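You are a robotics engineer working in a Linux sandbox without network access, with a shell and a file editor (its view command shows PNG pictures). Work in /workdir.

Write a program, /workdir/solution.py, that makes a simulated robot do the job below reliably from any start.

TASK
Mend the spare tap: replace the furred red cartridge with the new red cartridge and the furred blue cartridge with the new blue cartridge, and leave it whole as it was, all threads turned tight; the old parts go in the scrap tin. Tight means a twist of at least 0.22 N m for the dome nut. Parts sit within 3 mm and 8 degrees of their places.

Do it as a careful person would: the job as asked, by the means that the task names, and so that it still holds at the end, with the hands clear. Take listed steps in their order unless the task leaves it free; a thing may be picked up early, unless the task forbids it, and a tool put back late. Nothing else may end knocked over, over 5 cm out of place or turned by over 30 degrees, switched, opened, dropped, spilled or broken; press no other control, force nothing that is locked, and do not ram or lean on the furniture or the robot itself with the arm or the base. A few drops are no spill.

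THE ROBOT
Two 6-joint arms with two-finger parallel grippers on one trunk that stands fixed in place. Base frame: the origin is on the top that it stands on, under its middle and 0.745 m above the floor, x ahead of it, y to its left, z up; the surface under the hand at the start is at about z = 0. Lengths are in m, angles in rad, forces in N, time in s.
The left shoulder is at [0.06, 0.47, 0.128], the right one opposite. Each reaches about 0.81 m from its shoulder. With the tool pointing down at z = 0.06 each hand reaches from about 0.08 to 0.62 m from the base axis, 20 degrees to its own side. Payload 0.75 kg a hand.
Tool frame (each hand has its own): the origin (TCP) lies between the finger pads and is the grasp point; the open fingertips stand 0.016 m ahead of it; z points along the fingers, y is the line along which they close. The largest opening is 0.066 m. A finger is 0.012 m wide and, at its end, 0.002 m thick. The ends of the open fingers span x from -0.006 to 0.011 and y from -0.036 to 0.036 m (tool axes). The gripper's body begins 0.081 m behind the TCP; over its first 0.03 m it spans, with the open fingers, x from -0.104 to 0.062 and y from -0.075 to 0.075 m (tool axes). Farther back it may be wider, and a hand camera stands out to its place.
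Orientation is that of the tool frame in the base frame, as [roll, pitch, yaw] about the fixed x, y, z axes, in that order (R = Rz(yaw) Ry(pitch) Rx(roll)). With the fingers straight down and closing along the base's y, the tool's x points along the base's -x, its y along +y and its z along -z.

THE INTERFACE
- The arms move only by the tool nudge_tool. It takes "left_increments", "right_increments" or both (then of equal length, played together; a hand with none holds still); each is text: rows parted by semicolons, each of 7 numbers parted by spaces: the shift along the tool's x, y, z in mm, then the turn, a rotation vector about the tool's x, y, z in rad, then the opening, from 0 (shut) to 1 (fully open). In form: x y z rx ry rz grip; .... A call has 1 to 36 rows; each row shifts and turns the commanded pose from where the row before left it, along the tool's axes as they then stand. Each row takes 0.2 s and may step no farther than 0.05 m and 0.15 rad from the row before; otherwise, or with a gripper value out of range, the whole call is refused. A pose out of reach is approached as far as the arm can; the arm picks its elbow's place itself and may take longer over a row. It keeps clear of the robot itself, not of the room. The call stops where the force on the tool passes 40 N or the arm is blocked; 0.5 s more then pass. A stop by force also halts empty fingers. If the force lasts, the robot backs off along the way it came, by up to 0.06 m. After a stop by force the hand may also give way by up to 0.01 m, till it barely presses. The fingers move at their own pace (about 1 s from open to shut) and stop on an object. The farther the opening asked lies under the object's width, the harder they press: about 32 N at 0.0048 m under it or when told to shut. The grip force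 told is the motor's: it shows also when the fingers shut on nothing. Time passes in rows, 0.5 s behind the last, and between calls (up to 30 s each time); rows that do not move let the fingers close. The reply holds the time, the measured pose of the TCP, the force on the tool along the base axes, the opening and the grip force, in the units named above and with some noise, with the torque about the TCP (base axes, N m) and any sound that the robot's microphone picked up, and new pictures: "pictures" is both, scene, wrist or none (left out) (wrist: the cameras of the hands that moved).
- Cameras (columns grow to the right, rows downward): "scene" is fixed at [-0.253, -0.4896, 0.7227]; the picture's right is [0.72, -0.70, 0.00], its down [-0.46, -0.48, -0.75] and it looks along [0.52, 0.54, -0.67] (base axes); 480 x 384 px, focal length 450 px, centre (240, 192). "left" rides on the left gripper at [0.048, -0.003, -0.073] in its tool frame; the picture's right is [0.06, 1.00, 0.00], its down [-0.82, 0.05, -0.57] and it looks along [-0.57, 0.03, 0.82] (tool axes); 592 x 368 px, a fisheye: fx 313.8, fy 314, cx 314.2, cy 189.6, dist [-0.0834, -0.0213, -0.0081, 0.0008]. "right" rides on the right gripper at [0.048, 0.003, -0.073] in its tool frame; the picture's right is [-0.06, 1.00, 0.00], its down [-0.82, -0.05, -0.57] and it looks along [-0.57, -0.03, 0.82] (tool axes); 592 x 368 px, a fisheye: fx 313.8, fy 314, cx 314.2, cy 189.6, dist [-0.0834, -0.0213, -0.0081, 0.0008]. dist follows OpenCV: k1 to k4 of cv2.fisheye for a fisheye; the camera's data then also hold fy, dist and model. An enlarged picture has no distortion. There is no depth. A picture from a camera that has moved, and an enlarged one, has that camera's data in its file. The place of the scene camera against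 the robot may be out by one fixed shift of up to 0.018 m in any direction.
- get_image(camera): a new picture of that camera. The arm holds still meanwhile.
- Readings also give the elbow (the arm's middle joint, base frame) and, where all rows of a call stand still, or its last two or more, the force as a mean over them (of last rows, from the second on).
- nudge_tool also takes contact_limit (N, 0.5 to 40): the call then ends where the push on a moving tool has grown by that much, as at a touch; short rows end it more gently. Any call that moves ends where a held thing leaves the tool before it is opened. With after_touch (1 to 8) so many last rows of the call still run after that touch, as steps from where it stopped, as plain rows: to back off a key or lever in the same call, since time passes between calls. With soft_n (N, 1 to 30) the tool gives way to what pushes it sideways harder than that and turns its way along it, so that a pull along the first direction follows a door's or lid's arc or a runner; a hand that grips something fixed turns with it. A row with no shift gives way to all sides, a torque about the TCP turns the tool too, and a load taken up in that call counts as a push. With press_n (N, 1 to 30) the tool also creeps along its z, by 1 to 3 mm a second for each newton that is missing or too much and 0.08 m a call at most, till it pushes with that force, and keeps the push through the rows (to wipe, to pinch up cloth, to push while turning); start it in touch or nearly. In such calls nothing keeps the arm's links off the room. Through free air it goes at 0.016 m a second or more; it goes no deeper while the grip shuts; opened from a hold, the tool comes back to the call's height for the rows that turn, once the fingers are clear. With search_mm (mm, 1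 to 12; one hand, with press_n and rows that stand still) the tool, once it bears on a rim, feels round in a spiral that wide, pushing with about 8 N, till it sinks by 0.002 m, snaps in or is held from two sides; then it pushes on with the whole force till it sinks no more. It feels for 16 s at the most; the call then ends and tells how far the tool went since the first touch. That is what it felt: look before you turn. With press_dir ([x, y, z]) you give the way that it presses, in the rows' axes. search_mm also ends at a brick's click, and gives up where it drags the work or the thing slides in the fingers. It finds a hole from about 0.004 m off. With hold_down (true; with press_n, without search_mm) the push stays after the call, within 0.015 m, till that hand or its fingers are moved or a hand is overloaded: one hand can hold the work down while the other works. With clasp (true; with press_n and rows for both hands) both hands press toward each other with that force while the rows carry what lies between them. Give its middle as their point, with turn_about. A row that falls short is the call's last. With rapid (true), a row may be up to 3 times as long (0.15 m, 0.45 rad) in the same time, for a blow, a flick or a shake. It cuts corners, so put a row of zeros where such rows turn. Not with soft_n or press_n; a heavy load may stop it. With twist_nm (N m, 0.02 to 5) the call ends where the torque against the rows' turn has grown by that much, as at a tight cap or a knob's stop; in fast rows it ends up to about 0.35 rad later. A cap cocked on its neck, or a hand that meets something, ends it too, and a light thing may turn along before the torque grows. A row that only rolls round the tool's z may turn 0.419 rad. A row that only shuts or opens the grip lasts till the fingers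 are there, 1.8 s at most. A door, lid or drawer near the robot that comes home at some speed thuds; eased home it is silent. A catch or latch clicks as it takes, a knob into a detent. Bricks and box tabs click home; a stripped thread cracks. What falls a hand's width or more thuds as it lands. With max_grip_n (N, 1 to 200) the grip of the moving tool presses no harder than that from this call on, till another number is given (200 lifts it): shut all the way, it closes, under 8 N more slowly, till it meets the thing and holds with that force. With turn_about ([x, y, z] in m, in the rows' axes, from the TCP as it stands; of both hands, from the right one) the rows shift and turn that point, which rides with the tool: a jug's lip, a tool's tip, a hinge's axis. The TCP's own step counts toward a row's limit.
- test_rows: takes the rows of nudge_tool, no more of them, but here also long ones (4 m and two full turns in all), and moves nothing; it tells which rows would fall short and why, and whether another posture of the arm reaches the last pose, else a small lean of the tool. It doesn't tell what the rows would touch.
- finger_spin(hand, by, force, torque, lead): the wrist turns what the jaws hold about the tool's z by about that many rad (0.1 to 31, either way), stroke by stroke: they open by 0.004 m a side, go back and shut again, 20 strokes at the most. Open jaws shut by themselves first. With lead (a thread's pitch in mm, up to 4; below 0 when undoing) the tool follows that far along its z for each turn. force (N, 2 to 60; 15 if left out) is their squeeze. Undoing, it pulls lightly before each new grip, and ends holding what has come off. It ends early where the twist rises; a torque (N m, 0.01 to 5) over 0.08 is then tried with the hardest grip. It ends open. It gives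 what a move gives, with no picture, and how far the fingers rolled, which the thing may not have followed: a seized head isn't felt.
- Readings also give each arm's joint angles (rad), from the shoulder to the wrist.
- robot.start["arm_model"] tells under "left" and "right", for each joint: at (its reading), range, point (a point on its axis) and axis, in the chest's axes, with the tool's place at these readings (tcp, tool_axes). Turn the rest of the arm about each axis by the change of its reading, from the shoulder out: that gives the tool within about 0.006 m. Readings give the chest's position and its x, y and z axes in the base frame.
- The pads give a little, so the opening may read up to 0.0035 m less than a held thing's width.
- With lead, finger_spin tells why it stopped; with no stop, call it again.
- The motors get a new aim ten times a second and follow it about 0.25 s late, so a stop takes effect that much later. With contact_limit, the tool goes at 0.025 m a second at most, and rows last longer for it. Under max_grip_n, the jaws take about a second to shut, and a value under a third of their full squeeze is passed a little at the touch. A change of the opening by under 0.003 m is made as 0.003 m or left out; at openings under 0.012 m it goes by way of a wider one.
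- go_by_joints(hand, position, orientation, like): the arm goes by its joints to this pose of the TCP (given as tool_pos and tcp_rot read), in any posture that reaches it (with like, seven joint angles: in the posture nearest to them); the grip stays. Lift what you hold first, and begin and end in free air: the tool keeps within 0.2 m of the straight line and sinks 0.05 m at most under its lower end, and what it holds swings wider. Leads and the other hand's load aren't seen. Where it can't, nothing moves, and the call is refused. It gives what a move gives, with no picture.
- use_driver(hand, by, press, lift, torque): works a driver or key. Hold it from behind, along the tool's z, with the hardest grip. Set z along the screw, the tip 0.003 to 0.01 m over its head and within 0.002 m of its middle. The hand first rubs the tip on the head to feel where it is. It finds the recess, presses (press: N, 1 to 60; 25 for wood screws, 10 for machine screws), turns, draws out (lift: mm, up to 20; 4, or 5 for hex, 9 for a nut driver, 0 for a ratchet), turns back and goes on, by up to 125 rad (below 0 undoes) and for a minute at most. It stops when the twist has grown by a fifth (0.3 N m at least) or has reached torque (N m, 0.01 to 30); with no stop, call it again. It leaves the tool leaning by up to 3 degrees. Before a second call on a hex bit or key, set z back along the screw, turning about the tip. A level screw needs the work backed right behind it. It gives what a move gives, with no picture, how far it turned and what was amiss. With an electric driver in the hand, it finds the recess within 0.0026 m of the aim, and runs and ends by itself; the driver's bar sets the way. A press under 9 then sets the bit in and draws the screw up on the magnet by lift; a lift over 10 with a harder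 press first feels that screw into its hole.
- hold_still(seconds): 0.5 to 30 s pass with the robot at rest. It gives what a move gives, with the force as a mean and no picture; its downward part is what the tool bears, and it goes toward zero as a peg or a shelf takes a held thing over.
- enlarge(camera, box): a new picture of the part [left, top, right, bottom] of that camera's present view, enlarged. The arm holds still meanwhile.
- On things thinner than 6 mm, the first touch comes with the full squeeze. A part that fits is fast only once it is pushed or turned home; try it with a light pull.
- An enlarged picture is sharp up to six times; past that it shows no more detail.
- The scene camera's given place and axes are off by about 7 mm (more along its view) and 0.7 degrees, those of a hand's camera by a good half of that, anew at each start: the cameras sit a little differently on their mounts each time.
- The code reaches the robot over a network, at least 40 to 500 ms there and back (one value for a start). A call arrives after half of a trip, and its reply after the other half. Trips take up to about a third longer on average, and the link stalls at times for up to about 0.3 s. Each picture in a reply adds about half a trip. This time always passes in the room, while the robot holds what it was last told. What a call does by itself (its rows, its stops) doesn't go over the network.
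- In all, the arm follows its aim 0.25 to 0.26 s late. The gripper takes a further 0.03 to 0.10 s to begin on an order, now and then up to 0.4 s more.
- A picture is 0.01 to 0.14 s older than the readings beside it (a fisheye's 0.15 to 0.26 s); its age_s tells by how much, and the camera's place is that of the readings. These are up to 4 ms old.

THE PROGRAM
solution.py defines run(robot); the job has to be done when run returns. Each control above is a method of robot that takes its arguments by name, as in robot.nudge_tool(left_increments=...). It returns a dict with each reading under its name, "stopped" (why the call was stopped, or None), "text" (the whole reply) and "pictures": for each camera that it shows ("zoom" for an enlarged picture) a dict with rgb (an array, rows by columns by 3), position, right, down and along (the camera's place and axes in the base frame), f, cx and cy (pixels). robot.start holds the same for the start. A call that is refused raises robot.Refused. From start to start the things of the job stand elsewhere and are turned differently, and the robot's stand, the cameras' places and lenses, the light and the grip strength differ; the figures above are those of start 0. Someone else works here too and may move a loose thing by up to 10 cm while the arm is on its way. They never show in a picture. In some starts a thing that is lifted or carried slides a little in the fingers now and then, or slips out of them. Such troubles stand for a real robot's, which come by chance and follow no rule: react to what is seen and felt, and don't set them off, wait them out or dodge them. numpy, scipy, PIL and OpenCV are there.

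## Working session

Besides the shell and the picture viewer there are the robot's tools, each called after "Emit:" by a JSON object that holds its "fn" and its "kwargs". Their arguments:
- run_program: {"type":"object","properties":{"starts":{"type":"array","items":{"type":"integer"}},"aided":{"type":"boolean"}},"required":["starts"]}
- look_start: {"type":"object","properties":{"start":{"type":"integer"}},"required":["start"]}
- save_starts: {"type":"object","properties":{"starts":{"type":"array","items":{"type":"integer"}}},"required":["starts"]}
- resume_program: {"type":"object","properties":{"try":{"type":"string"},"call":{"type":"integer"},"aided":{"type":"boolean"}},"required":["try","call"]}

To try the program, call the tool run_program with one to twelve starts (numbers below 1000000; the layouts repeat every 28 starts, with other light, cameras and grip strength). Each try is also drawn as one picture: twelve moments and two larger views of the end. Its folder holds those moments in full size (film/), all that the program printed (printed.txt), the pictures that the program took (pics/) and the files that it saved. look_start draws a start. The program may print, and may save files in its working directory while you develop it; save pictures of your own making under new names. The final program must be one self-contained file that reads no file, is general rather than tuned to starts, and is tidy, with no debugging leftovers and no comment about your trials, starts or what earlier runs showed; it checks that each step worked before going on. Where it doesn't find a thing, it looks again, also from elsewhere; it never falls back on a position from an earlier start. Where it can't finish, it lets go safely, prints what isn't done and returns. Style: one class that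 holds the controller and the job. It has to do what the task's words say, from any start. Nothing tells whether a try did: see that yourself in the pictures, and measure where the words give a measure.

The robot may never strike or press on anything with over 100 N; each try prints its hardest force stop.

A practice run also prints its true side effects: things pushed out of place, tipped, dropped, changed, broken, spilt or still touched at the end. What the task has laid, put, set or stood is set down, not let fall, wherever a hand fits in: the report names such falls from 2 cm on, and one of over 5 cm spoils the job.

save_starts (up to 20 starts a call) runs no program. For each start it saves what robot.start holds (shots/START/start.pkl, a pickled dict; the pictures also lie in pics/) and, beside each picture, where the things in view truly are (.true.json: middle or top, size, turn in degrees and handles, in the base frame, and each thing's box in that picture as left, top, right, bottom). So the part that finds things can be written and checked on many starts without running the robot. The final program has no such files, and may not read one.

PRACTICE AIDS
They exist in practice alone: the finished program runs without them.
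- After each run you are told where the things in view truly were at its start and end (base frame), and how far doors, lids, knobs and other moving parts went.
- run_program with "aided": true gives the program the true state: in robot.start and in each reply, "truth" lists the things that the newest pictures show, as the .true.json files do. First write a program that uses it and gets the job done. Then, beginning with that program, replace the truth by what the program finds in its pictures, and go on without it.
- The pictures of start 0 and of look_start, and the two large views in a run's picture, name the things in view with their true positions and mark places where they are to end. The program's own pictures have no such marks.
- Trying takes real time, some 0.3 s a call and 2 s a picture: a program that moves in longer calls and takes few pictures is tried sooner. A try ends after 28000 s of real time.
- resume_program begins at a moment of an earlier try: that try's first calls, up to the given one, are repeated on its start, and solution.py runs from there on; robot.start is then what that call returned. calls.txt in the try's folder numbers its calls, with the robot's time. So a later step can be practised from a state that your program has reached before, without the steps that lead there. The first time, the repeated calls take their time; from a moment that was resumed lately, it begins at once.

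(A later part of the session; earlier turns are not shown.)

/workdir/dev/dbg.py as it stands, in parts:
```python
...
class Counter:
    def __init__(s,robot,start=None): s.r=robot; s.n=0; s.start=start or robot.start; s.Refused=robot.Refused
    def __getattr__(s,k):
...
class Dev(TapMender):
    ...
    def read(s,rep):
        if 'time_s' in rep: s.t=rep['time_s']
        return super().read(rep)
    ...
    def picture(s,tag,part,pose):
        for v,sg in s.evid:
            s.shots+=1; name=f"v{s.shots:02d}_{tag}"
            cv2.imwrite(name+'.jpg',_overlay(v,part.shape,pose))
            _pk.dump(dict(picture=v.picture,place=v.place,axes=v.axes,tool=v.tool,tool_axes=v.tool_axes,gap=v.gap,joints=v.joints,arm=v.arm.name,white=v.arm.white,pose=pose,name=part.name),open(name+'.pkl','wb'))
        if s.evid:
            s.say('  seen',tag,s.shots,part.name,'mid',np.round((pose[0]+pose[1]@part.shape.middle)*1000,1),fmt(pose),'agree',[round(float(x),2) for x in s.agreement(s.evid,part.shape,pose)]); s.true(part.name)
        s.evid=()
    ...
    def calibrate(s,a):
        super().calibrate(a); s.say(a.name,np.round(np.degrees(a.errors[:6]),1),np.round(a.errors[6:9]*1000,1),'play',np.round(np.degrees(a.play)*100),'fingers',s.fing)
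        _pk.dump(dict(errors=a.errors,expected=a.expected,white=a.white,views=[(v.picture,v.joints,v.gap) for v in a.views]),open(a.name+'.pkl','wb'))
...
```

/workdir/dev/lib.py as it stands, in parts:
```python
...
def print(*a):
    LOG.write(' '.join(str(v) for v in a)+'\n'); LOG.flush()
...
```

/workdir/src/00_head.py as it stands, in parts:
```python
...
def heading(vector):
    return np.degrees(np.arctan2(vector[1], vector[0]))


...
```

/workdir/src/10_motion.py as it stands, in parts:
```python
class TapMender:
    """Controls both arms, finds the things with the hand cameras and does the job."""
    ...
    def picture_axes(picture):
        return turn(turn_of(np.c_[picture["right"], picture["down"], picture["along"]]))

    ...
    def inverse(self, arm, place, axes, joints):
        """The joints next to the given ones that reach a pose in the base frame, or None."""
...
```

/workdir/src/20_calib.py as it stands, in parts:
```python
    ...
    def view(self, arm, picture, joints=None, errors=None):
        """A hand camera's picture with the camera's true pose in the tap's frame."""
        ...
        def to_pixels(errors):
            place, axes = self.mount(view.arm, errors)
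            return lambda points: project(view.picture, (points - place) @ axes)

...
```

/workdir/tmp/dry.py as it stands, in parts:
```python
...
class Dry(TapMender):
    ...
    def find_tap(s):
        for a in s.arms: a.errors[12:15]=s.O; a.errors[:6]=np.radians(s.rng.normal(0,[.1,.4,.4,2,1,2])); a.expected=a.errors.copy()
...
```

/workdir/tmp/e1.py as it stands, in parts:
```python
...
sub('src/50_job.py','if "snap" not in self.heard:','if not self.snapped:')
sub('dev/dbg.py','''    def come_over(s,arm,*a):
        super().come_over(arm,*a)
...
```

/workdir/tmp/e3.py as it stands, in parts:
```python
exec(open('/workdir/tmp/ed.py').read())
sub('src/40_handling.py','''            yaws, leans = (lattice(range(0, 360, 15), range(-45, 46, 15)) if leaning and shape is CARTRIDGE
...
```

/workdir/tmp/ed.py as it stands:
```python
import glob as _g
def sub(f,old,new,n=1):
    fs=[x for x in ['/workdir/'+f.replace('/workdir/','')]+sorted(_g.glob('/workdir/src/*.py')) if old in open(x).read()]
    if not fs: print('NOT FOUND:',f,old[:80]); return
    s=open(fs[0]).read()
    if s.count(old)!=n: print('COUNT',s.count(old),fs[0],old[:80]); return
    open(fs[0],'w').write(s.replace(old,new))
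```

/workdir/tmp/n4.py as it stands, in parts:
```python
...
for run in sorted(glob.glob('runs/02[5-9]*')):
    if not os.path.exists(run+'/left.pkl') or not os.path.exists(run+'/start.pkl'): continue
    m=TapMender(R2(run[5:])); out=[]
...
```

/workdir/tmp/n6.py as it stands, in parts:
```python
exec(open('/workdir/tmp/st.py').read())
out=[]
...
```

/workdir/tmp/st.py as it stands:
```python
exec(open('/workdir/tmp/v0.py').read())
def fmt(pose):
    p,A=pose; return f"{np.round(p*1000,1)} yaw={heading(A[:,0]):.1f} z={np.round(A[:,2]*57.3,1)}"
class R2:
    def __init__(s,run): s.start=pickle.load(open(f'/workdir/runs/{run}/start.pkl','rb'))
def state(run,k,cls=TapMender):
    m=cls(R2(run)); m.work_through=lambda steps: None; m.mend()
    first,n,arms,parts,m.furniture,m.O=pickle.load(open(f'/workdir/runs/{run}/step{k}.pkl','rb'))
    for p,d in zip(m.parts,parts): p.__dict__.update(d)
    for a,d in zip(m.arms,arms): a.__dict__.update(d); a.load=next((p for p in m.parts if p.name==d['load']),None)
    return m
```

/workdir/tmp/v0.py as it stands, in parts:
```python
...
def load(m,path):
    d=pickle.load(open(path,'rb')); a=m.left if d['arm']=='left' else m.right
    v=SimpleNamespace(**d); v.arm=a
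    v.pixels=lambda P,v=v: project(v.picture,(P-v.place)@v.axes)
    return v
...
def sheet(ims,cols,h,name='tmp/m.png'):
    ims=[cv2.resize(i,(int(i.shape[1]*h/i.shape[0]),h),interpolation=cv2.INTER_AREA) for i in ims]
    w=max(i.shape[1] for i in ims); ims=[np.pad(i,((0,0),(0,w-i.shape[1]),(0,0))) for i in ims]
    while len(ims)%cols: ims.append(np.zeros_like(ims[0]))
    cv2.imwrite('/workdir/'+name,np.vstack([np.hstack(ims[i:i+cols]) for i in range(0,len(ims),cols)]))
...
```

Emit:
{"fn": "run_program", "kwargs": {"starts": [58,65,71,47,48,51,52,39,40,41]}}

```text
start 58: the program crashed; ended at 123 s after 68 calls; force stops 0; side effects: none; picture: runs/030_start58/film.png
truly, at the start (base frame, m): new red cartridge middle [0.171, -0.198, 0.04], turned 7.0 degrees; new blue cartridge middle [0.414, -0.258, 0.014], turned -91.0 degrees; dome nut middle [0.26, 0.09, 0.086], turned -90.0 degrees; hot tap head middle [0.26, 0.09, 0.123], turned -90.0 degrees; dome nut middle [0.26, -0.09, 0.086], turned -90.0 degrees; cold tap head middle [0.26, -0.09, 0.123], turned -90.0 degrees; scrap top [0.26, 0.228, 0.013], turned -90.0 degrees; spare tap middle [0.219, 0.0, 0.079], turned -90.0 degrees; spare tap leaflet middle [0.529, 0.111, 0.133], turned -95.0 degrees; scrap tin middle [0.26, 0.228, 0.021], turned -90.0 degrees; green work board middle [0.23, 0.0, 0.005], turned -90.0 degrees
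truly, at the end (base frame, m): new red cartridge middle [0.171, -0.198, 0.04], turned 7.0 degrees; new blue cartridge middle [0.414, -0.258, 0.014], turned -91.0 degrees; dome nut middle [0.26, 0.09, 0.086], turned -90.0 degrees; hot tap head middle [0.26, 0.09, 0.123], turned -90.0 degrees; dome nut middle [0.26, -0.09, 0.086], turned -90.0 degrees; cold tap head middle [0.26, -0.09, 0.123], turned -90.0 degrees; scrap top [0.26, 0.228, 0.013], turned -90.0 degrees; spare tap middle [0.219, 0.0, 0.079], turned -90.0 degrees; green work board middle [0.23, 0.0, 0.005], turned -90.0 degrees; scrap tin middle [0.26, 0.228, 0.021], turned -90.0 degrees; spare tap leaflet middle [0.529, 0.111, 0.133], turned -95.0 degrees
Traceback (most recent call last):
  File "solution.py", line 1706, in run
    try: m.mend()
         ~~~~~~^^
  File "solution.py", line 1543, in mend
    self.work_through(steps)
    ~~~~~~~~~~~~~~~~~^^^^^^^
  File "solution.py", line 1700, in work_through
    super().work_through([(name,marked(k,name,step),*t) for k,(name,step,*t) in enumerate(steps)][first:LAST])
    ~~~~~~~~~~~~~~~~~~~~^^^^^^^^^^^^^^^^^^^^^^^^^^^^^^^^^^^^^^^^^^^^^^^^^^^^^^^^^^^^^^^^^^^^^^^^^^^^^^^^^^^^^^
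  File "solution.py", line 1548, in work_through
    self.persist(step, *things)
    ~~~~~~~~~~~~^^^^^^^^^^^^^^^
  File "solution.py", line 1683, in persist
    return super().persist(wrapped,*things)
           ~~~~~~~~~~~~~~~^^^^^^^^^^^^^^^^^
  File "solution.py", line 1510, in persist
    return step(*things)
  File "solution.py", line 1680, in wrapped
    try: return step(*t)
                ~~~~^^^^
  File "solution.py", line 1697, in go
    return step(*t)
  File "solution.py", line 1524, in take_stock
    self.find_tin(views)
    ~~~~~~~~~~~~~^^^^^^^
  File "solution.py", line 1662, in find_tin
    super().find_tin(views); s.true('scrap tin')
                             ~~~~~~^^^^^^^^^^^^^
  File "solution.py", line 1602, in true
    s.O=np.array([t for t in s.robot.start['truth'] if t['name']=='green work board'][0]['centre'])*[1,1,0]+[.03,0,0]
                             ~~~~~~~~~~~~~^^^^^^^^^
KeyError: 'truth'

start 65: the program crashed; ended at 130 s after 68 calls; force stops 0; side effects: none; picture: runs/030_start65/film.png
truly, at the start (base frame, m): new red cartridge middle [0.213, -0.202, 0.04], turned -11.0 degrees; new blue cartridge middle [0.488, -0.178, 0.011], turned 77.0 degrees; dome nut middle [0.31, 0.09, 0.086], turned -90.0 degrees; hot tap head middle [0.31, 0.09, 0.123], turned -90.0 degrees; dome nut middle [0.31, -0.09, 0.086], turned -90.0 degrees; cold tap head middle [0.31, -0.09, 0.123], turned -90.0 degrees; scrap top [0.31, 0.228, 0.013], turned -90.0 degrees; spare tap middle [0.269, 0.0, 0.079], turned -90.0 degrees; scrap tin middle [0.31, 0.228, 0.021], turned -90.0 degrees; green work board middle [0.28, 0.0, 0.005], turned -90.0 degrees; spare tap leaflet middle [0.582, 0.048, 0.133], turned -92.0 degrees
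truly, at the end (base frame, m): new red cartridge middle [0.213, -0.202, 0.04], turned -11.0 degrees; new blue cartridge middle [0.488, -0.178, 0.011], turned 77.0 degrees; dome nut middle [0.31, 0.09, 0.086], turned -90.0 degrees; hot tap head middle [0.31, 0.09, 0.123], turned -90.0 degrees; dome nut middle [0.31, -0.09, 0.086], turned -90.0 degrees; cold tap head middle [0.31, -0.09, 0.123], turned -90.0 degrees; scrap top [0.31, 0.228, 0.013], turned -90.0 degrees; spare tap middle [0.269, 0.0, 0.079], turned -90.0 degrees; green work board middle [0.28, 0.0, 0.005], turned -90.0 degrees; scrap tin middle [0.31, 0.228, 0.021], turned -90.0 degrees; spare tap leaflet middle [0.582, 0.048, 0.133], turned -92.0 degrees
Traceback (most recent call last):
  File "solution.py", line 1706, in run
    try: m.mend()
         ~~~~~~^^
  File "solution.py", line 1543, in mend
    self.work_through(steps)
    ~~~~~~~~~~~~~~~~~^^^^^^^
  File "solution.py", line 1700, in work_through
    super().work_through([(name,marked(k,name,step),*t) for k,(name,step,*t) in enumerate(steps)][first:LAST])
    ~~~~~~~~~~~~~~~~~~~~^^^^^^^^^^^^^^^^^^^^^^^^^^^^^^^^^^^^^^^^^^^^^^^^^^^^^^^^^^^^^^^^^^^^^^^^^^^^^^^^^^^^^^
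  File "solution.py", line 1548, in work_through
    self.persist(step, *things)
    ~~~~~~~~~~~~^^^^^^^^^^^^^^^
  File "solution.py", line 1683, in persist
    return super().persist(wrapped,*things)
           ~~~~~~~~~~~~~~~^^^^^^^^^^^^^^^^^
  File "solution.py", line 1510, in persist
    return step(*things)
  File "solution.py", line 1680, in wrapped
    try: return step(*t)
                ~~~~^^^^
  File "solution.py", line 1697, in go
    return step(*t)
  File "solution.py", line 1524, in take_stock
    self.find_tin(views)
    ~~~~~~~~~~~~~^^^^^^^
  File "solution.py", line 1662, in find_tin
    super().find_tin(views); s.true('scrap tin')
                             ~~~~~~^^^^^^^^^^^^^
  File "solution.py", line 1602, in true
    s.O=np.array([t for t in s.robot.start['truth'] if t['name']=='green work board'][0]['centre'])*[1,1,0]+[.03,0,0]
                             ~~~~~~~~~~~~~^^^^^^^^^
KeyError: 'truth'

start 71: the program crashed; ended at 112 s after 68 calls; force stops 0; side effects: none; picture: runs/030_start71/film.png
truly, at the start (base frame, m): new red cartridge middle [0.163, -0.277, 0.04], turned 40.0 degrees; new blue cartridge middle [0.452, -0.219, 0.011], turned 93.0 degrees; dome nut middle [0.31, 0.04, 0.086], turned -90.0 degrees; hot tap head middle [0.31, 0.04, 0.123], turned -90.0 degrees; dome nut middle [0.31, -0.14, 0.086], turned -90.0 degrees; cold tap head middle [0.31, -0.14, 0.123], turned -90.0 degrees; scrap top [0.31, 0.178, 0.013], turned -90.0 degrees; spare tap middle [0.269, -0.05, 0.079], turned -90.0 degrees; scrap tin middle [0.31, 0.178, 0.021], turned -90.0 degrees; green work board middle [0.28, -0.05, 0.005], turned -90.0 degrees; spare tap leaflet middle [0.58, -0.068, 0.133], turned -91.0 degrees
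truly, at the end (base frame, m): new red cartridge middle [0.163, -0.277, 0.04], turned 40.0 degrees; new blue cartridge middle [0.452, -0.219, 0.011], turned 93.0 degrees; dome nut middle [0.31, 0.04, 0.086], turned -90.0 degrees; hot tap head middle [0.31, 0.04, 0.123], turned -90.0 degrees; dome nut middle [0.31, -0.14, 0.086], turned -90.0 degrees; cold tap head middle [0.31, -0.14, 0.123], turned -90.0 degrees; scrap top [0.31, 0.178, 0.013], turned -90.0 degrees; spare tap middle [0.269, -0.05, 0.079], turned -90.0 degrees; green work board middle [0.28, -0.05, 0.005], turned -90.0 degrees; scrap tin middle [0.31, 0.178, 0.021], turned -90.0 degrees; spare tap leaflet middle [0.58, -0.068, 0.133], turned -91.0 degrees
Traceback (most recent call last):
  File "solution.py", line 1706, in run
    try: m.mend()
         ~~~~~~^^
  File "solution.py", line 1543, in mend
    self.work_through(steps)
    ~~~~~~~~~~~~~~~~~^^^^^^^
  File "solution.py", line 1700, in work_through
    super().work_through([(name,marked(k,name,step),*t) for k,(name,step,*t) in enumerate(steps)][first:LAST])
    ~~~~~~~~~~~~~~~~~~~~^^^^^^^^^^^^^^^^^^^^^^^^^^^^^^^^^^^^^^^^^^^^^^^^^^^^^^^^^^^^^^^^^^^^^^^^^^^^^^^^^^^^^^
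  File "solution.py", line 1548, in work_through
    self.persist(step, *things)
    ~~~~~~~~~~~~^^^^^^^^^^^^^^^
  File "solution.py", line 1683, in persist
    return super().persist(wrapped,*things)
           ~~~~~~~~~~~~~~~^^^^^^^^^^^^^^^^^
  File "solution.py", line 1510, in persist
    return step(*things)
  File "solution.py", line 1680, in wrapped
    try: return step(*t)
                ~~~~^^^^
  File "solution.py", line 1697, in go
    return step(*t)
  File "solution.py", line 1524, in take_stock
    self.find_tin(views)
    ~~~~~~~~~~~~~^^^^^^^
  File "solution.py", line 1662, in find_tin
    super().find_tin(views); s.true('scrap tin')
                             ~~~~~~^^^^^^^^^^^^^
  File "solution.py", line 1602, in true
    s.O=np.array([t for t in s.robot.start['truth'] if t['name']=='green work board'][0]['centre'])*[1,1,0]+[.03,0,0]
                             ~~~~~~~~~~~~~^^^^^^^^^
KeyError: 'truth'

start 47: the program crashed; ended at 130 s after 68 calls; force stops 0; side effects: none; picture: runs/030_start47/film.png
truly, at the start (base frame, m): new red cartridge middle [0.285, -0.229, 0.04], turned -49.0 degrees; new blue cartridge middle [0.51, -0.134, 0.014], turned -87.0 degrees; dome nut middle [0.36, 0.04, 0.086], turned -90.0 degrees; hot tap head middle [0.36, 0.04, 0.123], turned -90.0 degrees; dome nut middle [0.36, -0.14, 0.086], turned -90.0 degrees; cold tap head middle [0.36, -0.14, 0.123], turned -90.0 degrees; scrap top [0.36, 0.178, 0.013], turned -90.0 degrees; spare tap middle [0.319, -0.05, 0.079], turned -90.0 degrees; green work board middle [0.33, -0.05, 0.005], turned -90.0 degrees; scrap tin middle [0.36, 0.178, 0.021], turned -90.0 degrees; spare tap leaflet middle [0.634, -0.003, 0.133], turned -89.0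 degrees
truly, at the end (base frame, m): new red cartridge middle [0.285, -0.229, 0.04], turned -49.0 degrees; new blue cartridge middle [0.51, -0.134, 0.014], turned -87.0 degrees; dome nut middle [0.36, 0.04, 0.086], turned -90.0 degrees; hot tap head middle [0.36, 0.04, 0.123], turned -90.0 degrees; dome nut middle [0.36, -0.14, 0.086], turned -90.0 degrees; cold tap head middle [0.36, -0.14, 0.123], turned -90.0 degrees; scrap top [0.36, 0.178, 0.013], turned -90.0 degrees; spare tap middle [0.319, -0.05, 0.079], turned -90.0 degrees; green work board middle [0.33, -0.05, 0.005], turned -90.0 degrees; scrap tin middle [0.36, 0.178, 0.021], turned -90.0 degrees; spare tap leaflet middle [0.634, -0.003, 0.133], turned -89.0 degrees
Traceback (most recent call last):
  File "solution.py", line 1706, in run
    try: m.mend()
         ~~~~~~^^
  File "solution.py", line 1543, in mend
    self.work_through(steps)
    ~~~~~~~~~~~~~~~~~^^^^^^^
  File "solution.py", line 1700, in work_through
    super().work_through([(name,marked(k,name,step),*t) for k,(name,step,*t) in enumerate(steps)][first:LAST])
    ~~~~~~~~~~~~~~~~~~~~^^^^^^^^^^^^^^^^^^^^^^^^^^^^^^^^^^^^^^^^^^^^^^^^^^^^^^^^^^^^^^^^^^^^^^^^^^^^^^^^^^^^^^
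  File "solution.py", line 1548, in work_through
    self.persist(step, *things)
    ~~~~~~~~~~~~^^^^^^^^^^^^^^^
  File "solution.py", line 1683, in persist
    return super().persist(wrapped,*things)
           ~~~~~~~~~~~~~~~^^^^^^^^^^^^^^^^^
  File "solution.py", line 1510, in persist
    return step(*things)
  File "solution.py", line 1680, in wrapped
    try: return step(*t)
                ~~~~^^^^
  File "solution.py", line 1697, in go
    return step(*t)
  File "solution.py", line 1524, in take_stock
    self.find_tin(views)
    ~~~~~~~~~~~~~^^^^^^^
  File "solution.py", line 1662, in find_tin
    super().find_tin(views); s.true('scrap tin')
                             ~~~~~~^^^^^^^^^^^^^
  File "solution.py", line 1602, in true
    s.O=np.array([t for t in s.robot.start['truth'] if t['name']=='green work board'][0]['centre'])*[1,1,0]+[.03,0,0]
                             ~~~~~~~~~~~~~^^^^^^^^^
KeyError: 'truth'

start 48: the program crashed; ended at 138 s after 75 calls; force stops 0; side effects: none; picture: runs/030_start48/film.png
truly, at the start (base frame, m): new red cartridge middle [0.115, -0.261, 0.04], turned -77.0 degrees; new blue cartridge middle [0.401, -0.035, 0.014], turned 116.0 degrees; dome nut middle [0.26, 0.04, 0.086], turned -90.0 degrees; hot tap head middle [0.26, 0.04, 0.123], turned -90.0 degrees; dome nut middle [0.26, -0.14, 0.086], turned -90.0 degrees; cold tap head middle [0.26, -0.14, 0.123], turned -90.0 degrees; scrap top [0.26, 0.178, 0.013], turned -90.0 degrees; spare tap middle [0.219, -0.05, 0.079], turned -90.0 degrees; scrap tin middle [0.26, 0.178, 0.021], turned -90.0 degrees; green work board middle [0.23, -0.05, 0.005], turned -90.0 degrees; spare tap leaflet middle [0.527, -0.067, 0.133], turned -85.0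 degrees
truly, at the end (base frame, m): new red cartridge middle [0.115, -0.261, 0.04], turned -77.0 degrees; new blue cartridge middle [0.401, -0.035, 0.014], turned 115.0 degrees; dome nut middle [0.26, 0.04, 0.086], turned -90.0 degrees; hot tap head middle [0.26, 0.04, 0.123], turned -90.0 degrees; dome nut middle [0.26, -0.14, 0.086], turned -90.0 degrees; cold tap head middle [0.26, -0.14, 0.123], turned -90.0 degrees; scrap top [0.26, 0.178, 0.013], turned -90.0 degrees; spare tap middle [0.219, -0.05, 0.079], turned -90.0 degrees; green work board middle [0.23, -0.05, 0.005], turned -90.0 degrees; scrap tin middle [0.26, 0.178, 0.021], turned -90.0 degrees; spare tap leaflet middle [0.527, -0.067, 0.133], turned -85.0 degrees
Traceback (most recent call last):
  File "solution.py", line 1706, in run
    try: m.mend()
         ~~~~~~^^
  File "solution.py", line 1543, in mend
    self.work_through(steps)
    ~~~~~~~~~~~~~~~~~^^^^^^^
  File "solution.py", line 1700, in work_through
    super().work_through([(name,marked(k,name,step),*t) for k,(name,step,*t) in enumerate(steps)][first:LAST])
    ~~~~~~~~~~~~~~~~~~~~^^^^^^^^^^^^^^^^^^^^^^^^^^^^^^^^^^^^^^^^^^^^^^^^^^^^^^^^^^^^^^^^^^^^^^^^^^^^^^^^^^^^^^
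  File "solution.py", line 1548, in work_through
    self.persist(step, *things)
    ~~~~~~~~~~~~^^^^^^^^^^^^^^^
  File "solution.py", line 1683, in persist
    return super().persist(wrapped,*things)
           ~~~~~~~~~~~~~~~^^^^^^^^^^^^^^^^^
  File "solution.py", line 1510, in persist
    return step(*things)
  File "solution.py", line 1680, in wrapped
    try: return step(*t)
                ~~~~^^^^
  File "solution.py", line 1697, in go
    return step(*t)
  File "solution.py", line 1524, in take_stock
    self.find_tin(views)
    ~~~~~~~~~~~~~^^^^^^^
  File "solution.py", line 1662, in find_tin
    super().find_tin(views); s.true('scrap tin')
                             ~~~~~~^^^^^^^^^^^^^
  File "solution.py", line 1602, in true
    s.O=np.array([t for t in s.robot.start['truth'] if t['name']=='green work board'][0]['centre'])*[1,1,0]+[.03,0,0]
                             ~~~~~~~~~~~~~^^^^^^^^^
KeyError: 'truth'

start 51: the program crashed; ended at 127 s after 68 calls; force stops 0; side effects: none; picture: runs/030_start51/film.png
truly, at the start (base frame, m): new red cartridge middle [0.233, -0.246, 0.04], turned 20.0 degrees; new blue cartridge middle [0.469, -0.157, 0.02], turned 91.0 degrees; dome nut middle [0.31, 0.09, 0.086], turned -90.0 degrees; hot tap head middle [0.31, 0.09, 0.123], turned -90.0 degrees; dome nut middle [0.31, -0.09, 0.086], turned -90.0 degrees; cold tap head middle [0.31, -0.09, 0.123], turned -90.0 degrees; scrap top [0.31, 0.228, 0.013], turned -90.0 degrees; spare tap middle [0.269, 0.0, 0.079], turned -90.0 degrees; scrap tin middle [0.31, 0.228, 0.021], turned -90.0 degrees; green work board middle [0.28, 0.0, 0.005], turned -90.0 degrees; spare tap leaflet middle [0.581, -0.017, 0.133], turned -89.0 degrees
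truly, at the end (base frame, m): new red cartridge middle [0.233, -0.246, 0.04], turned 20.0 degrees; new blue cartridge middle [0.469, -0.157, 0.02], turned 91.0 degrees; dome nut middle [0.31, 0.09, 0.086], turned -90.0 degrees; hot tap head middle [0.31, 0.09, 0.123], turned -90.0 degrees; dome nut middle [0.31, -0.09, 0.086], turned -90.0 degrees; cold tap head middle [0.31, -0.09, 0.123], turned -90.0 degrees; scrap top [0.31, 0.228, 0.013], turned -90.0 degrees; spare tap middle [0.269, 0.0, 0.079], turned -90.0 degrees; green work board middle [0.28, 0.0, 0.005], turned -90.0 degrees; scrap tin middle [0.31, 0.228, 0.021], turned -90.0 degrees; spare tap leaflet middle [0.581, -0.017, 0.133], turned -89.0 degrees
Traceback (most recent call last):
  File "solution.py", line 1706, in run
    try: m.mend()
         ~~~~~~^^
  File "solution.py", line 1543, in mend
    self.work_through(steps)
    ~~~~~~~~~~~~~~~~~^^^^^^^
  File "solution.py", line 1700, in work_through
    super().work_through([(name,marked(k,name,step),*t) for k,(name,step,*t) in enumerate(steps)][first:LAST])
    ~~~~~~~~~~~~~~~~~~~~^^^^^^^^^^^^^^^^^^^^^^^^^^^^^^^^^^^^^^^^^^^^^^^^^^^^^^^^^^^^^^^^^^^^^^^^^^^^^^^^^^^^^^
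  File "solution.py", line 1548, in work_through
    self.persist(step, *things)
    ~~~~~~~~~~~~^^^^^^^^^^^^^^^
  File "solution.py", line 1683, in persist
    return super().persist(wrapped,*things)
           ~~~~~~~~~~~~~~~^^^^^^^^^^^^^^^^^
  File "solution.py", line 1510, in persist
    return step(*things)
  File "solution.py", line 1680, in wrapped
    try: return step(*t)
                ~~~~^^^^
  File "solution.py", line 1697, in go
    return step(*t)
  File "solution.py", line 1524, in take_stock
    self.find_tin(views)
    ~~~~~~~~~~~~~^^^^^^^
  File "solution.py", line 1662, in find_tin
    super().find_tin(views); s.true('scrap tin')
                             ~~~~~~^^^^^^^^^^^^^
  File "solution.py", line 1602, in true
    s.O=np.array([t for t in s.robot.start['truth'] if t['name']=='green work board'][0]['centre'])*[1,1,0]+[.03,0,0]
                             ~~~~~~~~~~~~~^^^^^^^^^
KeyError: 'truth'

start 52: the program crashed; ended at 119 s after 68 calls; force stops 0; side effects: none; picture: runs/030_start52/film.png
truly, at the start (base frame, m): new red cartridge middle [0.122, -0.239, 0.04], turned -46.0 degrees; new blue cartridge middle [0.409, -0.124, 0.014], turned -92.0 degrees; dome nut middle [0.26, 0.04, 0.086], turned -90.0 degrees; hot tap head middle [0.26, 0.04, 0.123], turned -90.0 degrees; dome nut middle [0.26, -0.14, 0.086], turned -90.0 degrees; cold tap head middle [0.26, -0.14, 0.123], turned -90.0 degrees; scrap top [0.26, 0.178, 0.013], turned -90.0 degrees; spare tap middle [0.219, -0.05, 0.079], turned -90.0 degrees; green work board middle [0.23, -0.05, 0.005], turned -90.0 degrees; scrap tin middle [0.26, 0.178, 0.021], turned -90.0 degrees; spare tap leaflet middle [0.533, -0.048, 0.133], turned -86.0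 degrees
truly, at the end (base frame, m): new red cartridge middle [0.122, -0.239, 0.04], turned -46.0 degrees; new blue cartridge middle [0.409, -0.124, 0.014], turned -92.0 degrees; dome nut middle [0.26, 0.04, 0.086], turned -90.0 degrees; hot tap head middle [0.26, 0.04, 0.123], turned -90.0 degrees; dome nut middle [0.26, -0.14, 0.086], turned -90.0 degrees; cold tap head middle [0.26, -0.14, 0.123], turned -90.0 degrees; scrap top [0.26, 0.178, 0.013], turned -90.0 degrees; spare tap middle [0.219, -0.05, 0.079], turned -90.0 degrees; green work board middle [0.23, -0.05, 0.005], turned -90.0 degrees; scrap tin middle [0.26, 0.178, 0.021], turned -90.0 degrees; spare tap leaflet middle [0.533, -0.048, 0.133], turned -86.0 degrees
Traceback (most recent call last):
  File "solution.py", line 1706, in run
    try: m.mend()
         ~~~~~~^^
  File "solution.py", line 1543, in mend
    self.work_through(steps)
    ~~~~~~~~~~~~~~~~~^^^^^^^
  File "solution.py", line 1700, in work_through
    super().work_through([(name,marked(k,name,step),*t) for k,(name,step,*t) in enumerate(steps)][first:LAST])
    ~~~~~~~~~~~~~~~~~~~~^^^^^^^^^^^^^^^^^^^^^^^^^^^^^^^^^^^^^^^^^^^^^^^^^^^^^^^^^^^^^^^^^^^^^^^^^^^^^^^^^^^^^^
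  File "solution.py", line 1548, in work_through
    self.persist(step, *things)
    ~~~~~~~~~~~~^^^^^^^^^^^^^^^
  File "solution.py", line 1683, in persist
    return super().persist(wrapped,*things)
           ~~~~~~~~~~~~~~~^^^^^^^^^^^^^^^^^
  File "solution.py", line 1510, in persist
    return step(*things)
  File "solution.py", line 1680, in wrapped
    try: return step(*t)
                ~~~~^^^^
  File "solution.py", line 1697, in go
    return step(*t)
  File "solution.py", line 1524, in take_stock
    self.find_tin(views)
    ~~~~~~~~~~~~~^^^^^^^
  File "solution.py", line 1662, in find_tin
    super().find_tin(views); s.true('scrap tin')
                             ~~~~~~^^^^^^^^^^^^^
  File "solution.py", line 1602, in true
    s.O=np.array([t for t in s.robot.start['truth'] if t['name']=='green work board'][0]['centre'])*[1,1,0]+[.03,0,0]
                             ~~~~~~~~~~~~~^^^^^^^^^
KeyError: 'truth'

start 39: the program ran to its end; ended at 187 s after 120 calls; force stops 0; side effects: none; picture: runs/030_start39/film.png
truly, at the start (base frame, m): new red cartridge middle [0.214, -0.225, 0.04], turned 142.0 degrees; new blue cartridge middle [0.368, -0.256, 0.04], turned -166.0 degrees; dome nut middle [0.31, 0.09, 0.086], turned -90.0 degrees; hot tap head middle [0.31, 0.09, 0.123], turned -90.0 degrees; dome nut middle [0.31, -0.09, 0.086], turned -90.0 degrees; cold tap head middle [0.31, -0.09, 0.123], turned -90.0 degrees; scrap top [0.31, 0.228, 0.013], turned -90.0 degrees; spare tap middle [0.269, 0.0, 0.079], turned -90.0 degrees; green work board middle [0.28, 0.0, 0.005], turned -90.0 degrees; scrap tin middle [0.31, 0.228, 0.021], turned -90.0 degrees; spare tap leaflet middle [0.568, -0.056, 0.133], turned -81.0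 degrees
truly, at the end (base frame, m): new red cartridge middle [0.214, -0.225, 0.04], turned 142.0 degrees; new blue cartridge middle [0.368, -0.256, 0.04], turned -166.0 degrees; dome nut middle [0.31, 0.09, 0.086], turned -90.0 degrees; hot tap head middle [0.31, 0.09, 0.123], turned -90.0 degrees; dome nut middle [0.31, -0.09, 0.086], turned -90.0 degrees; cold tap head middle [0.31, -0.09, 0.123], turned -90.0 degrees; scrap top [0.31, 0.228, 0.013], turned -90.0 degrees; scrap tin middle [0.31, 0.228, 0.021], turned -90.0 degrees; spare tap middle [0.269, 0.0, 0.079], turned -90.0 degrees; green work board middle [0.28, 0.0, 0.005], turned -90.0 degrees
trouble at 48 2 calibrating the right arm the right camera's pictures do not fit the tap
trouble at 64 2 calibrating the right arm the right camera's pictures do not fit the tap
trouble at 80 2 calibrating the right arm the right camera's pictures do not fit the tap
trouble at 96 2 calibrating the right arm the right camera's pictures do not fit the tap
trouble at 112 2 calibrating the right arm the right camera's pictures do not fit the tap
Stopped because the right camera's pictures do not fit the tap. Not done: calibrating the right arm, finding the things, fetching the new red cartridge, taking off the hot tap head, taking off the hot dome nut, taking off the furred red cartridge, scrapping the furred red cartridge, fitting the new red cartridge, fitting the hot dome nut, fitting the hot tap head, fetching the new blue cartridge, taking off the cold tap head, taking off the cold dome nut, taking off the furred blue cartridge, scrapping the furred blue cartridge, fitting the new blue cartridge, fitting the cold dome nut, fitting the cold tap head.

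start 40: the program crashed; ended at 126 s after 68 calls; force stops 0; side effects: none; picture: runs/030_start40/film.png
truly, at the start (base frame, m): new red cartridge middle [0.246, -0.253, 0.04], turned 138.0 degrees; new blue cartridge middle [0.369, -0.175, 0.04], turned -4.0 degrees; dome nut middle [0.31, 0.09, 0.086], turned -90.0 degrees; hot tap head middle [0.31, 0.09, 0.123], turned -90.0 degrees; dome nut middle [0.31, -0.09, 0.086], turned -90.0 degrees; cold tap head middle [0.31, -0.09, 0.123], turned -90.0 degrees; scrap top [0.31, 0.228, 0.013], turned -90.0 degrees; spare tap middle [0.269, 0.0, 0.079], turned -90.0 degrees; scrap tin middle [0.31, 0.228, 0.021], turned -90.0 degrees; green work board middle [0.28, 0.0, 0.005], turned -90.0 degrees; spare tap leaflet middle [0.567, 0.016, 0.133], turned -84.0 degrees
truly, at the end (base frame, m): new red cartridge middle [0.246, -0.253, 0.04], turned 138.0 degrees; new blue cartridge middle [0.369, -0.175, 0.04], turned -4.0 degrees; dome nut middle [0.31, 0.09, 0.086], turned -90.0 degrees; hot tap head middle [0.31, 0.09, 0.123], turned -90.0 degrees; dome nut middle [0.31, -0.09, 0.086], turned -90.0 degrees; cold tap head middle [0.31, -0.09, 0.123], turned -90.0 degrees; scrap top [0.31, 0.228, 0.013], turned -90.0 degrees; spare tap middle [0.269, 0.0, 0.079], turned -90.0 degrees; green work board middle [0.28, 0.0, 0.005], turned -90.0 degrees; scrap tin middle [0.31, 0.228, 0.021], turned -90.0 degrees; spare tap leaflet middle [0.567, 0.016, 0.133], turned -84.0 degrees
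Traceback (most recent call last):
  File "solution.py", line 1706, in run
    try: m.mend()
         ~~~~~~^^
  File "solution.py", line 1543, in mend
    self.work_through(steps)
    ~~~~~~~~~~~~~~~~~^^^^^^^
  File "solution.py", line 1700, in work_through
    super().work_through([(name,marked(k,name,step),*t) for k,(name,step,*t) in enumerate(steps)][first:LAST])
    ~~~~~~~~~~~~~~~~~~~~^^^^^^^^^^^^^^^^^^^^^^^^^^^^^^^^^^^^^^^^^^^^^^^^^^^^^^^^^^^^^^^^^^^^^^^^^^^^^^^^^^^^^^
  File "solution.py", line 1548, in work_through
    self.persist(step, *things)
    ~~~~~~~~~~~~^^^^^^^^^^^^^^^
  File "solution.py", line 1683, in persist
    return super().persist(wrapped,*things)
           ~~~~~~~~~~~~~~~^^^^^^^^^^^^^^^^^
  File "solution.py", line 1510, in persist
    return step(*things)
  File "solution.py", line 1680, in wrapped
    try: return step(*t)
                ~~~~^^^^
  File "solution.py", line 1697, in go
    return step(*t)
  File "solution.py", line 1524, in take_stock
    self.find_tin(views)
    ~~~~~~~~~~~~~^^^^^^^
  File "solution.py", line 1662, in find_tin
    super().find_tin(views); s.true('scrap tin')
                             ~~~~~~^^^^^^^^^^^^^
  File "solution.py", line 1602, in true
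    s.O=np.array([t for t in s.robot.start['truth'] if t['name']=='green work board'][0]['centre'])*[1,1,0]+[.03,0,0]
                             ~~~~~~~~~~~~~^^^^^^^^^
KeyError: 'truth'

start 41: the program crashed; ended at 114 s after 68 calls; force stops 0; side effects: none; picture: runs/030_start41/film.png
truly, at the start (base frame, m): new red cartridge middle [0.179, -0.192, 0.04], turned 17.0 degrees; new blue cartridge middle [0.263, -0.177, 0.04], turned -136.0 degrees; dome nut middle [0.26, 0.09, 0.086], turned -90.0 degrees; hot tap head middle [0.26, 0.09, 0.123], turned -90.0 degrees; dome nut middle [0.26, -0.09, 0.086], turned -90.0 degrees; cold tap head middle [0.26, -0.09, 0.123], turned -90.0 degrees; scrap top [0.26, 0.228, 0.013], turned -90.0 degrees; scrap tin middle [0.26, 0.228, 0.021], turned -90.0 degrees; spare tap middle [0.219, 0.0, 0.079], turned -90.0 degrees; spare tap leaflet middle [0.509, -0.026, 0.133], turned -88.0 degrees; green work board middle [0.23, 0.0, 0.005], turned -90.0 degrees
truly, at the end (base frame, m): new red cartridge middle [0.179, -0.192, 0.04], turned 17.0 degrees; new blue cartridge middle [0.263, -0.177, 0.04], turned -136.0 degrees; dome nut middle [0.26, 0.09, 0.086], turned -90.0 degrees; hot tap head middle [0.26, 0.09, 0.123], turned -90.0 degrees; dome nut middle [0.26, -0.09, 0.086], turned -90.0 degrees; cold tap head middle [0.26, -0.09, 0.123], turned -90.0 degrees; scrap top [0.26, 0.228, 0.013], turned -90.0 degrees; spare tap middle [0.219, 0.0, 0.079], turned -90.0 degrees; green work board middle [0.23, 0.0, 0.005], turned -90.0 degrees; scrap tin middle [0.26, 0.228, 0.021], turned -90.0 degrees; spare tap leaflet middle [0.509, -0.026, 0.133], turned -88.0 degrees
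Traceback (most recent call last):
  File "solution.py", line 1706, in run
    try: m.mend()
         ~~~~~~^^
  File "solution.py", line 1543, in mend
    self.work_through(steps)
    ~~~~~~~~~~~~~~~~~^^^^^^^
  File "solution.py", line 1700, in work_through
    super().work_through([(name,marked(k,name,step),*t) for k,(name,step,*t) in enumerate(steps)][first:LAST])
    ~~~~~~~~~~~~~~~~~~~~^^^^^^^^^^^^^^^^^^^^^^^^^^^^^^^^^^^^^^^^^^^^^^^^^^^^^^^^^^^^^^^^^^^^^^^^^^^^^^^^^^^^^^
  File "solution.py", line 1548, in work_through
    self.persist(step, *things)
    ~~~~~~~~~~~~^^^^^^^^^^^^^^^
  File "solution.py", line 1683, in persist
    return super().persist(wrapped,*things)
           ~~~~~~~~~~~~~~~^^^^^^^^^^^^^^^^^
  File "solution.py", line 1510, in persist
    return step(*things)
  File "solution.py", line 1680, in wrapped
    try: return step(*t)
                ~~~~^^^^
  File "solution.py", line 1697, in go
    return step(*t)
  File "solution.py", line 1524, in take_stock
    self.find_tin(views)
    ~~~~~~~~~~~~~^^^^^^^
  File "solution.py", line 1662, in find_tin
    super().find_tin(views); s.true('scrap tin')
                             ~~~~~~^^^^^^^^^^^^^
  File "solution.py", line 1602, in true
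    s.O=np.array([t for t in s.robot.start['truth'] if t['name']=='green work board'][0]['centre'])*[1,1,0]+[.03,0,0]
                             ~~~~~~~~~~~~~^^^^^^^^^
KeyError: 'truth'
```

```bash
cd /workdir && python3 - <<'E'
exec(open('/workdir/tmp/ed.py').read())
sub('dev/dbg.py','s.r=robot; s.n=0;','s.r=robot; s.n=0; s.truth=None;')
E
cat runs/030_start39/log.txt | cut -c1-200 | head; ls runs/030_start39/pics | grep png | sed -n 1,30p | tr '\n' ' '; cat tmp/c2.py; for r in runs/030_*; do echo $r; grep "fingers\|flat\|candid" $r/log.txt | cut -c1-170; done
```

```text
[0 t=0] ===== 0 finding the tap cpu 1
[0 t=0] ===== 1 calibrating the left arm cpu 1
[34 t=56] left [-0.4 -0.   0.2  6.9  4.1 -5.5] [-1.6  1.   6.1] play [ 9. 97. 40. 23. 16. 13.] fingers [88, 83]
[34 t=56] ===== 2 calibrating the right arm cpu 4
[48 t=81] TROUBLE the right camera's pictures do not fit the tap
[48 t=81] recover
[64 t=105] TROUBLE the right camera's pictures do not fit the tap
[64 t=105] recover
[80 t=129] TROUBLE the right camera's pictures do not fit the tap
[80 t=129] recover
000_left.png 000_right.png 000_scene.png 006_zoom.png 010_zoom.png 014_left.png 018_left.png 021_left.png 025_left.png 029_left.png 039_left.png 043_left.png 050_zoom.png 053_zoom.png 057_right.png 061_right.png 069_zoom.png 073_zoom.png 077_right.png 081_right.png 089_zoom.png 092_zoom.png 096_right.png 099_right.png 108_zoom.png 111_zoom.png 115_right.png 118_right.png 126_zoom.png 130_zoom.png exec(open('/workdir/tmp/v0.py').read())
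import os
class R: pass
def replay(run):
    r=R(); r.start=pickle.load(open(run+'/start.pkl','rb')); m=TapMender(r); m.find_tap()
    files=sorted(f[:-5] for f in os.listdir(run+'/pics') if f.endswith('json') and not f.startswith('000'))
    def pic(name):
        p=json.load(open(f'{run}/pics/{name}.json')); p={k:(np.array(v) if isinstance(v,list) else v) for k,v in p.items()}
        p['rgb']=cv2.imread(f'{run}/pics/{name}.png')[:,:,::-1].copy(); return p
    for a in m.arms:
        def view(name,gap):
            p=pic(name); A=m.picture_axes(p)@a.camera_axes.T; P=p['position']-A@a.camera_place
            w=a.at[0]+np.radians(heading(P-a.points[0])-heading(a.tcp-a.points[0]))
            a.joints=m.inverse(a,P,A,np.array([w,0,1.2,0,1.5,w-np.radians(heading(-A[:,0]))])); a.gap=gap
            return m.view(a,p)
        i=next(i for i in range(len(files)) if all(f.endswith(a.name) for f in files[i:i+7]))
        names=files[i-2:i+7]; a.errors=a.expected.copy()
        O=[m.finger_outline(view(n,g)) for n,g in zip(names,(.02,.066))]
        m.fit_errors(a,O,[50,25,10,4],a.expected); V=[]
        for k,n in enumerate(names[2:]):
            v=view(n,.066)
            if k==0: m.centre_on_cap(v)
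            O+=m.tap_outlines(v); m.fit_errors(a,O,[14,8,4] if k else [24,20,14,8,4],a.expected); V.append(v)
        a.views=[m.view(a,v.picture,v.joints) for v in V]; m.balance(a)
        print(run,a.name,[(int(o.agreeing),len(o.points)) for o in O[:2]])
    return m
ms=[replay(f'runs/027_start{i}') for i in range(6)]+[setup(f'runs/019_start{n}',n) for n in (0,4,6,19)]
regions=dict(tin=lattice(np.linspace(-.05,.05,6),np.linspace(.2,.26,4),[.015]),board=lattice(np.linspace(-.15,-.09,4),np.r_[np.linspace(.05,.28,6),-np.linspace(.05,.28,6)],[.009]),
  wood=np.vstack([lattice(np.linspace(-.15,.1,6),(-.36,-.32,.32,.36),[0]),lattice([-.19,.12],np.linspace(-.3,.3,9),[0])]))
for m in ms:
  for a in m.arms:
    out=f'{a.name[0]} {np.round(a.white)}'
    for name,P in regions.items():
        C=[]
        for v in a.views:
            px=v.pixels(P); ok=(sample(m.unhidden(v.picture),px,0)>0)&(sample(m.unmasked(v,[]),px,0)>.9); px=px[ok].astype(int)
            C.append(cv2.GaussianBlur(v.picture['rgb'],(0,0),.7)[px[:,1],px[:,0]])
        C=np.log(np.vstack(C)/a.white+.02)
        if len(C)<10: out+=' '*44; continue
        w,c=C[:,0]-C[:,1],C[:,2]-C[:,1]
        out+=f' {name} g{np.percentile(-(w+c)*50,[10,50,90]).round().astype(int)} t{np.percentile((w-c)*50,[10,50,90]).round().astype(int)}'
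    print(out)
runs/030_start39
[34 t=56] left [-0.4 -0.   0.2  6.9  4.1 -5.5] [-1.6  1.   6.1] play [ 9. 97. 40. 23. 16. 13.] fingers [88, 83]
runs/030_start40
[34 t=61] left [-0.1 -0.7  0.7  0.3 -1.4 -1.6] [ 4.9  0.5 -0.1] play [  8. 110.  26.   9.  22.  10.] fingers [88, 88]
[68 t=125] right [-0.  -0.2  0.1  1.7 -2.   3.8] [3.2 2.  5.1] play [ 25. 143.  24.  26.  47.  24.] fingers [88, 85]
[68 t=125] flat [161.2   5.8   0. ] yaw=5.9 z=[ 0.   0.  57.3] 0.88
[68 t=125] flat [ -0.6 225.9   0. ] yaw=-0.4 z=[ 0.   0.  57.3] 0.91
runs/030_start41
[34 t=55] left [ 0.  -0.6  1.  -2.   1.1  1. ] [ 1.1 -1.5 -0.6] play [18. 97. 37.  7. 13. 25.] fingers [88, 86]
[68 t=113] right [ 0.1 -0.4  0.2  0.8 -1.  -0.8] [ 2.7 -0.1  1.8] play [11. 92. 49. 30. 16. 10.] fingers [88, 84]
[68 t=113] flat [153.9 -62.6   0. ] yaw=1.8 z=[ 0.   0.  57.3] 0.78
[68 t=113] flat [ -0.7 189.4   0. ] yaw=1.3 z=[ 0.   0.  57.3] 0.78
runs/030_start47
[34 t=64] left [ 0.  -0.4  0.6  0.2  2.1  0. ] [ 3.7  1.9 -3.2] play [ 12. 122.  26.   9.  13.  15.] fingers [88, 88]
[68 t=129] right [-0.1 -0.4  0.3  1.1  1.5 -1.2] [-6.2 -2.8  8.3] play [ 17. 113.  30.  20.  30.  27.] fingers [88, 78]
[68 t=129] flat [177.1  44.4   0. ] yaw=1.6 z=[ 0.   0.  57.3] 0.87
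[68 t=129] flat [ -0.6 225.4   0. ] yaw=-0.3 z=[ 0.   0.  57.3] 0.9
runs/030_start48
[41 t=74] left [-0.  -0.3  0.7 -1.8  0.6 -0.4] [ 2.  -0.5  4.3] play [ 15. 126.  17.  21.  25.  17.] fingers [88, 86]
[75 t=138] right [-0.2 -0.8  1.2  0.6 -0.1  0.3] [-5.4  5.7  4.7] play [20. 91. 48. 29. 27. 25.] fingers [86, 66]
[75 t=138] flat [171.3 -25.    0. ] yaw=4.3 z=[ 0.   0.  57.3] 0.86
[75 t=138] flat [ -1.1 225.6   0. ] yaw=-0.4 z=[ 0.   0.  57.3] 0.89
runs/030_start51
[34 t=62] left [-0.2 -0.1  0.1  5.5  2.1  2.3] [6.3 0.4 2.8] play [10. 95. 63. 12. 10. 24.] fingers [88, 88]
[68 t=126] right [ 0.1 -0.8  1.2 -0.6  2.5 -0.9] [ 2.1 -1.2 -1.3] play [ 11. 109.  46.  28.  17.  10.] fingers [88, 88]
[68 t=126] flat [174.6 -19.    0. ] yaw=0.9 z=[ 0.   0.  57.3] 0.87
[68 t=126] flat [ -1.4 226.    0. ] yaw=-1.6 z=[ 0.   0.  57.3] 0.91
runs/030_start52
[34 t=59] left [ 0.  -0.5  0.4 -3.5 -3.2 -0.3] [-2.8  0.8  5.2] play [ 13. 114.  28.  14.  33.  19.] fingers [88, 82]
[68 t=119] right [ 0.1 -0.   0.5 -1.7  2.3  1.7] [ 3.  -0.8  3.3] play [ 22. 101.  43.   7.  12.  26.] fingers [88, 77]
[68 t=119] flat [176.3  -3.    0. ] yaw=4.0 z=[ 0.   0.  57.3] 0.87
[68 t=119] flat [ -1.5 226.    0. ] yaw=-1.8 z=[ 0.   0.  57.3] 0.87
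runs/030_start58
[34 t=60] left [ 0.  -0.2  0.6 -2.4 -0.5 -2.6] [-0.6  2.7 -1.6] play [ 12. 102.  32.  22.  15.  10.] fingers [88, 83]
[68 t=122] right [ 0.1 -0.1  0.5 -2.2  0.6  0.1] [-0.7 -1.9  3.7] play [ 23. 121.  39.  22.  24.  26.] fingers [88, 85]
[68 t=122] flat [173.  118.2   0. ] yaw=-5.2 z=[ 0.   0.  57.3] 0.83
[68 t=122] flat [ -2.  227.1   0. ] yaw=-0.8 z=[ 0.   0.  57.3] 0.89
runs/030_start65
[34 t=64] left [-0.  -0.1 -0.1 -2.  -1.7 -0.3] [5.3 1.1 4.1] play [ 13. 102.  38.  17.  32.  15.] fingers [88, 87]
[68 t=130] right [ 0.3 -0.2  0.3 -1.9 -0.   1.6] [ 0.6  3.1 -2.1] play [ 15. 121.  42.  20.  28.  24.] fingers [88, 86]
[68 t=130] flat [175.8  49.1   0. ] yaw=-2.0 z=[ 0.   0.  57.3] 0.88
[68 t=130] flat [ -1.  225.6   0. ] yaw=-0.8 z=[ 0.   0.  57.3] 0.92
runs/030_start71
[34 t=56] left [ 0.2 -0.6  0.6 -2.6  3.   1.6] [ 1.2  3.  -2.8] play [ 13. 120.  36.  23.  28.  23.] fingers [88, 87]
[68 t=112] right [-0.1 -0.6  0.9 -1.2  2.3  4. ] [-3.1 -5.1 11. ] play [ 14. 111.  27.  17.  48.  19.] fingers [88, 70]
[68 t=112] flat [174.3 -17.3   0. ] yaw=-0.5 z=[ 0.   0.  57.3] 0.87
[68 t=112] flat [ -1.5 226.4   0. ] yaw=-1.5 z=[ 0.   0.  57.3] 0.9
```

```bash
cd /workdir && cat > tmp/c3.py <<'E'
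exec(open('/workdir/tmp/st.py').read())
import os
def pic(run,name):
    p=json.load(open(f'{run}/pics/{name}.json')); p={k:(np.array(v) if isinstance(v,list) else v) for k,v in p.items()}
    p['rgb']=cv2.imread(f'{run}/pics/{name}.png')[:,:,::-1].copy(); return p
class Replay(TapMender):
    """calibration from saved pictures"""
    def __init__(s,run):
        super().__init__(R2(run)); s.run='/workdir/runs/'+run; s.outl={}
        s.files=sorted(f[:-5] for f in os.listdir(s.run+'/pics') if f.endswith('json') and 'true' not in f and not f.startswith('000'))
    def queue(s,a,k=0):
        F=s.files; starts=[i for i in range(2,len(F)) if F[i].endswith(a.name) and F[i-1].endswith('zoom') and F[i-2].endswith('zoom')]
        s.q=F[starts[k]-2:]
    def look(s,a,*x,**k):
        p=pic(s.run,s.q.pop(0))
        if 'dist' in p: A=s.picture_axes(p)@a.camera_axes.T; P=p['position']-A@a.camera_place
        else: A=s.picture_axes(p)@a.camera_axes.T; P=p['position']-A@a.camera_place
        w=a.at[0]+np.radians(heading(P-a.points[0])-heading(a.tcp-a.points[0]))
        a.joints=s.inverse(a,P,A,np.array([w,0,1.2,0,1.5,w-np.radians(heading(-A[:,0]))]))
        return s.view(a,p)
    def travel(s,*a): pass
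    def move(s,*a,**k): pass
    def measure_play(s,a): pass
    def jaws(s,a,g,force=0): a.gap=g
    def fit_errors(s,arm,outlines,*a,**k):
        TapMender.fit_errors(arm,outlines,*a,**k); s.outl[arm.name]=list(outlines)
    def finger_outline(s,v):
        o=super().finger_outline(v); o.view=v; return o
    def tap_outlines(s,v,*a):
        O=super().tap_outlines(v,*a)
        for o in O: o.view=v
        return O
    def drawn(s,arm,gain=1.3):
        ims={}
        for o in s.outl[arm.name]:
            img=ims.setdefault(id(o.view),np.ascontiguousarray(np.clip(o.view.picture['rgb'][:,:,::-1]*gain,0,255).astype(np.uint8)))
            for p in o.to_pixels(arm.errors)(o.edges()[0]): cv2.circle(img,tuple(np.clip(np.rint(p),-99,999).astype(int).tolist()),1,(0,255,255),-1)
        return list(ims.values())
def replay(run,arms=('left','right'),k=0,cls=Replay):
    m=cls(run)
    try: m.find_tap()
    except Exception as e:
        d=pickle.load(open(m.run+'/left.pkl','rb'))
        for a in m.arms: a.expected=d['expected'].copy()
    for a in m.arms:
        if a.name not in arms: continue
        m.queue(a,k); r='ok'
        try: m.calibrate(a)
        except Trouble as e: r=str(e)
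        O=m.outl[a.name]
        print(run,a.name[0],r,np.round(np.degrees(a.errors[:6]),1),np.round(a.errors[6:9]*1000,1),np.round(np.degrees(a.errors[9:12]),1),np.round(a.errors[12:15]*1000),round(np.degrees(a.errors[15]),1),'exp',np.round(a.expected[12:14]*1000),round(np.degrees(a.expected[15]),1),' '.join(f'{o.agreeing}/{len(o.points)}' for o in O[:6]))
    return m
E
cat > tmp/c4.py <<'E'
exec(open('/workdir/tmp/c3.py').read())
ims=[]
m=replay('030_start39',['right']); ims+=m.drawn(m.right)
for r in ('030_start48','030_start71'):
    m=replay(r,['right']); ims+=m.drawn(m.right)[:4]
sheet(ims,4,330)
E
python3 tmp/c4.py
```

```text
030_start39 r the right camera's pictures do not fit the tap [ 0.  -0.  -0.  -2.8  1.3 -1. ] [-2.7  1.4  1.1] [-0.   0.1  0.5] [315. -47.  -1.] 1.0 exp [300. -40.] -1.0 88/88 86/86 186/201 7/12 97/103 0/1
030_start48 r ok [-0.2 -0.8  0.9  0.5  0.1  0.4] [-5.5  5.6  4.3] [-0.5 -0.4 -0.3] [257. -53.  -0.] -0.4 exp [265. -75.] -2.5 65/88 49/70 230/237 23/23 145/150 24/24
030_start71 r ok [-0.1 -0.5  0.8 -1.2  2.3  3.8] [-2.9 -5.  11. ] [ 0.3 -0.3  0.1] [305. -56.   0.] -0.9 exp [325. -55.] -1.0 50/88 65/74 222/236 22/24 167/171 24/24
```

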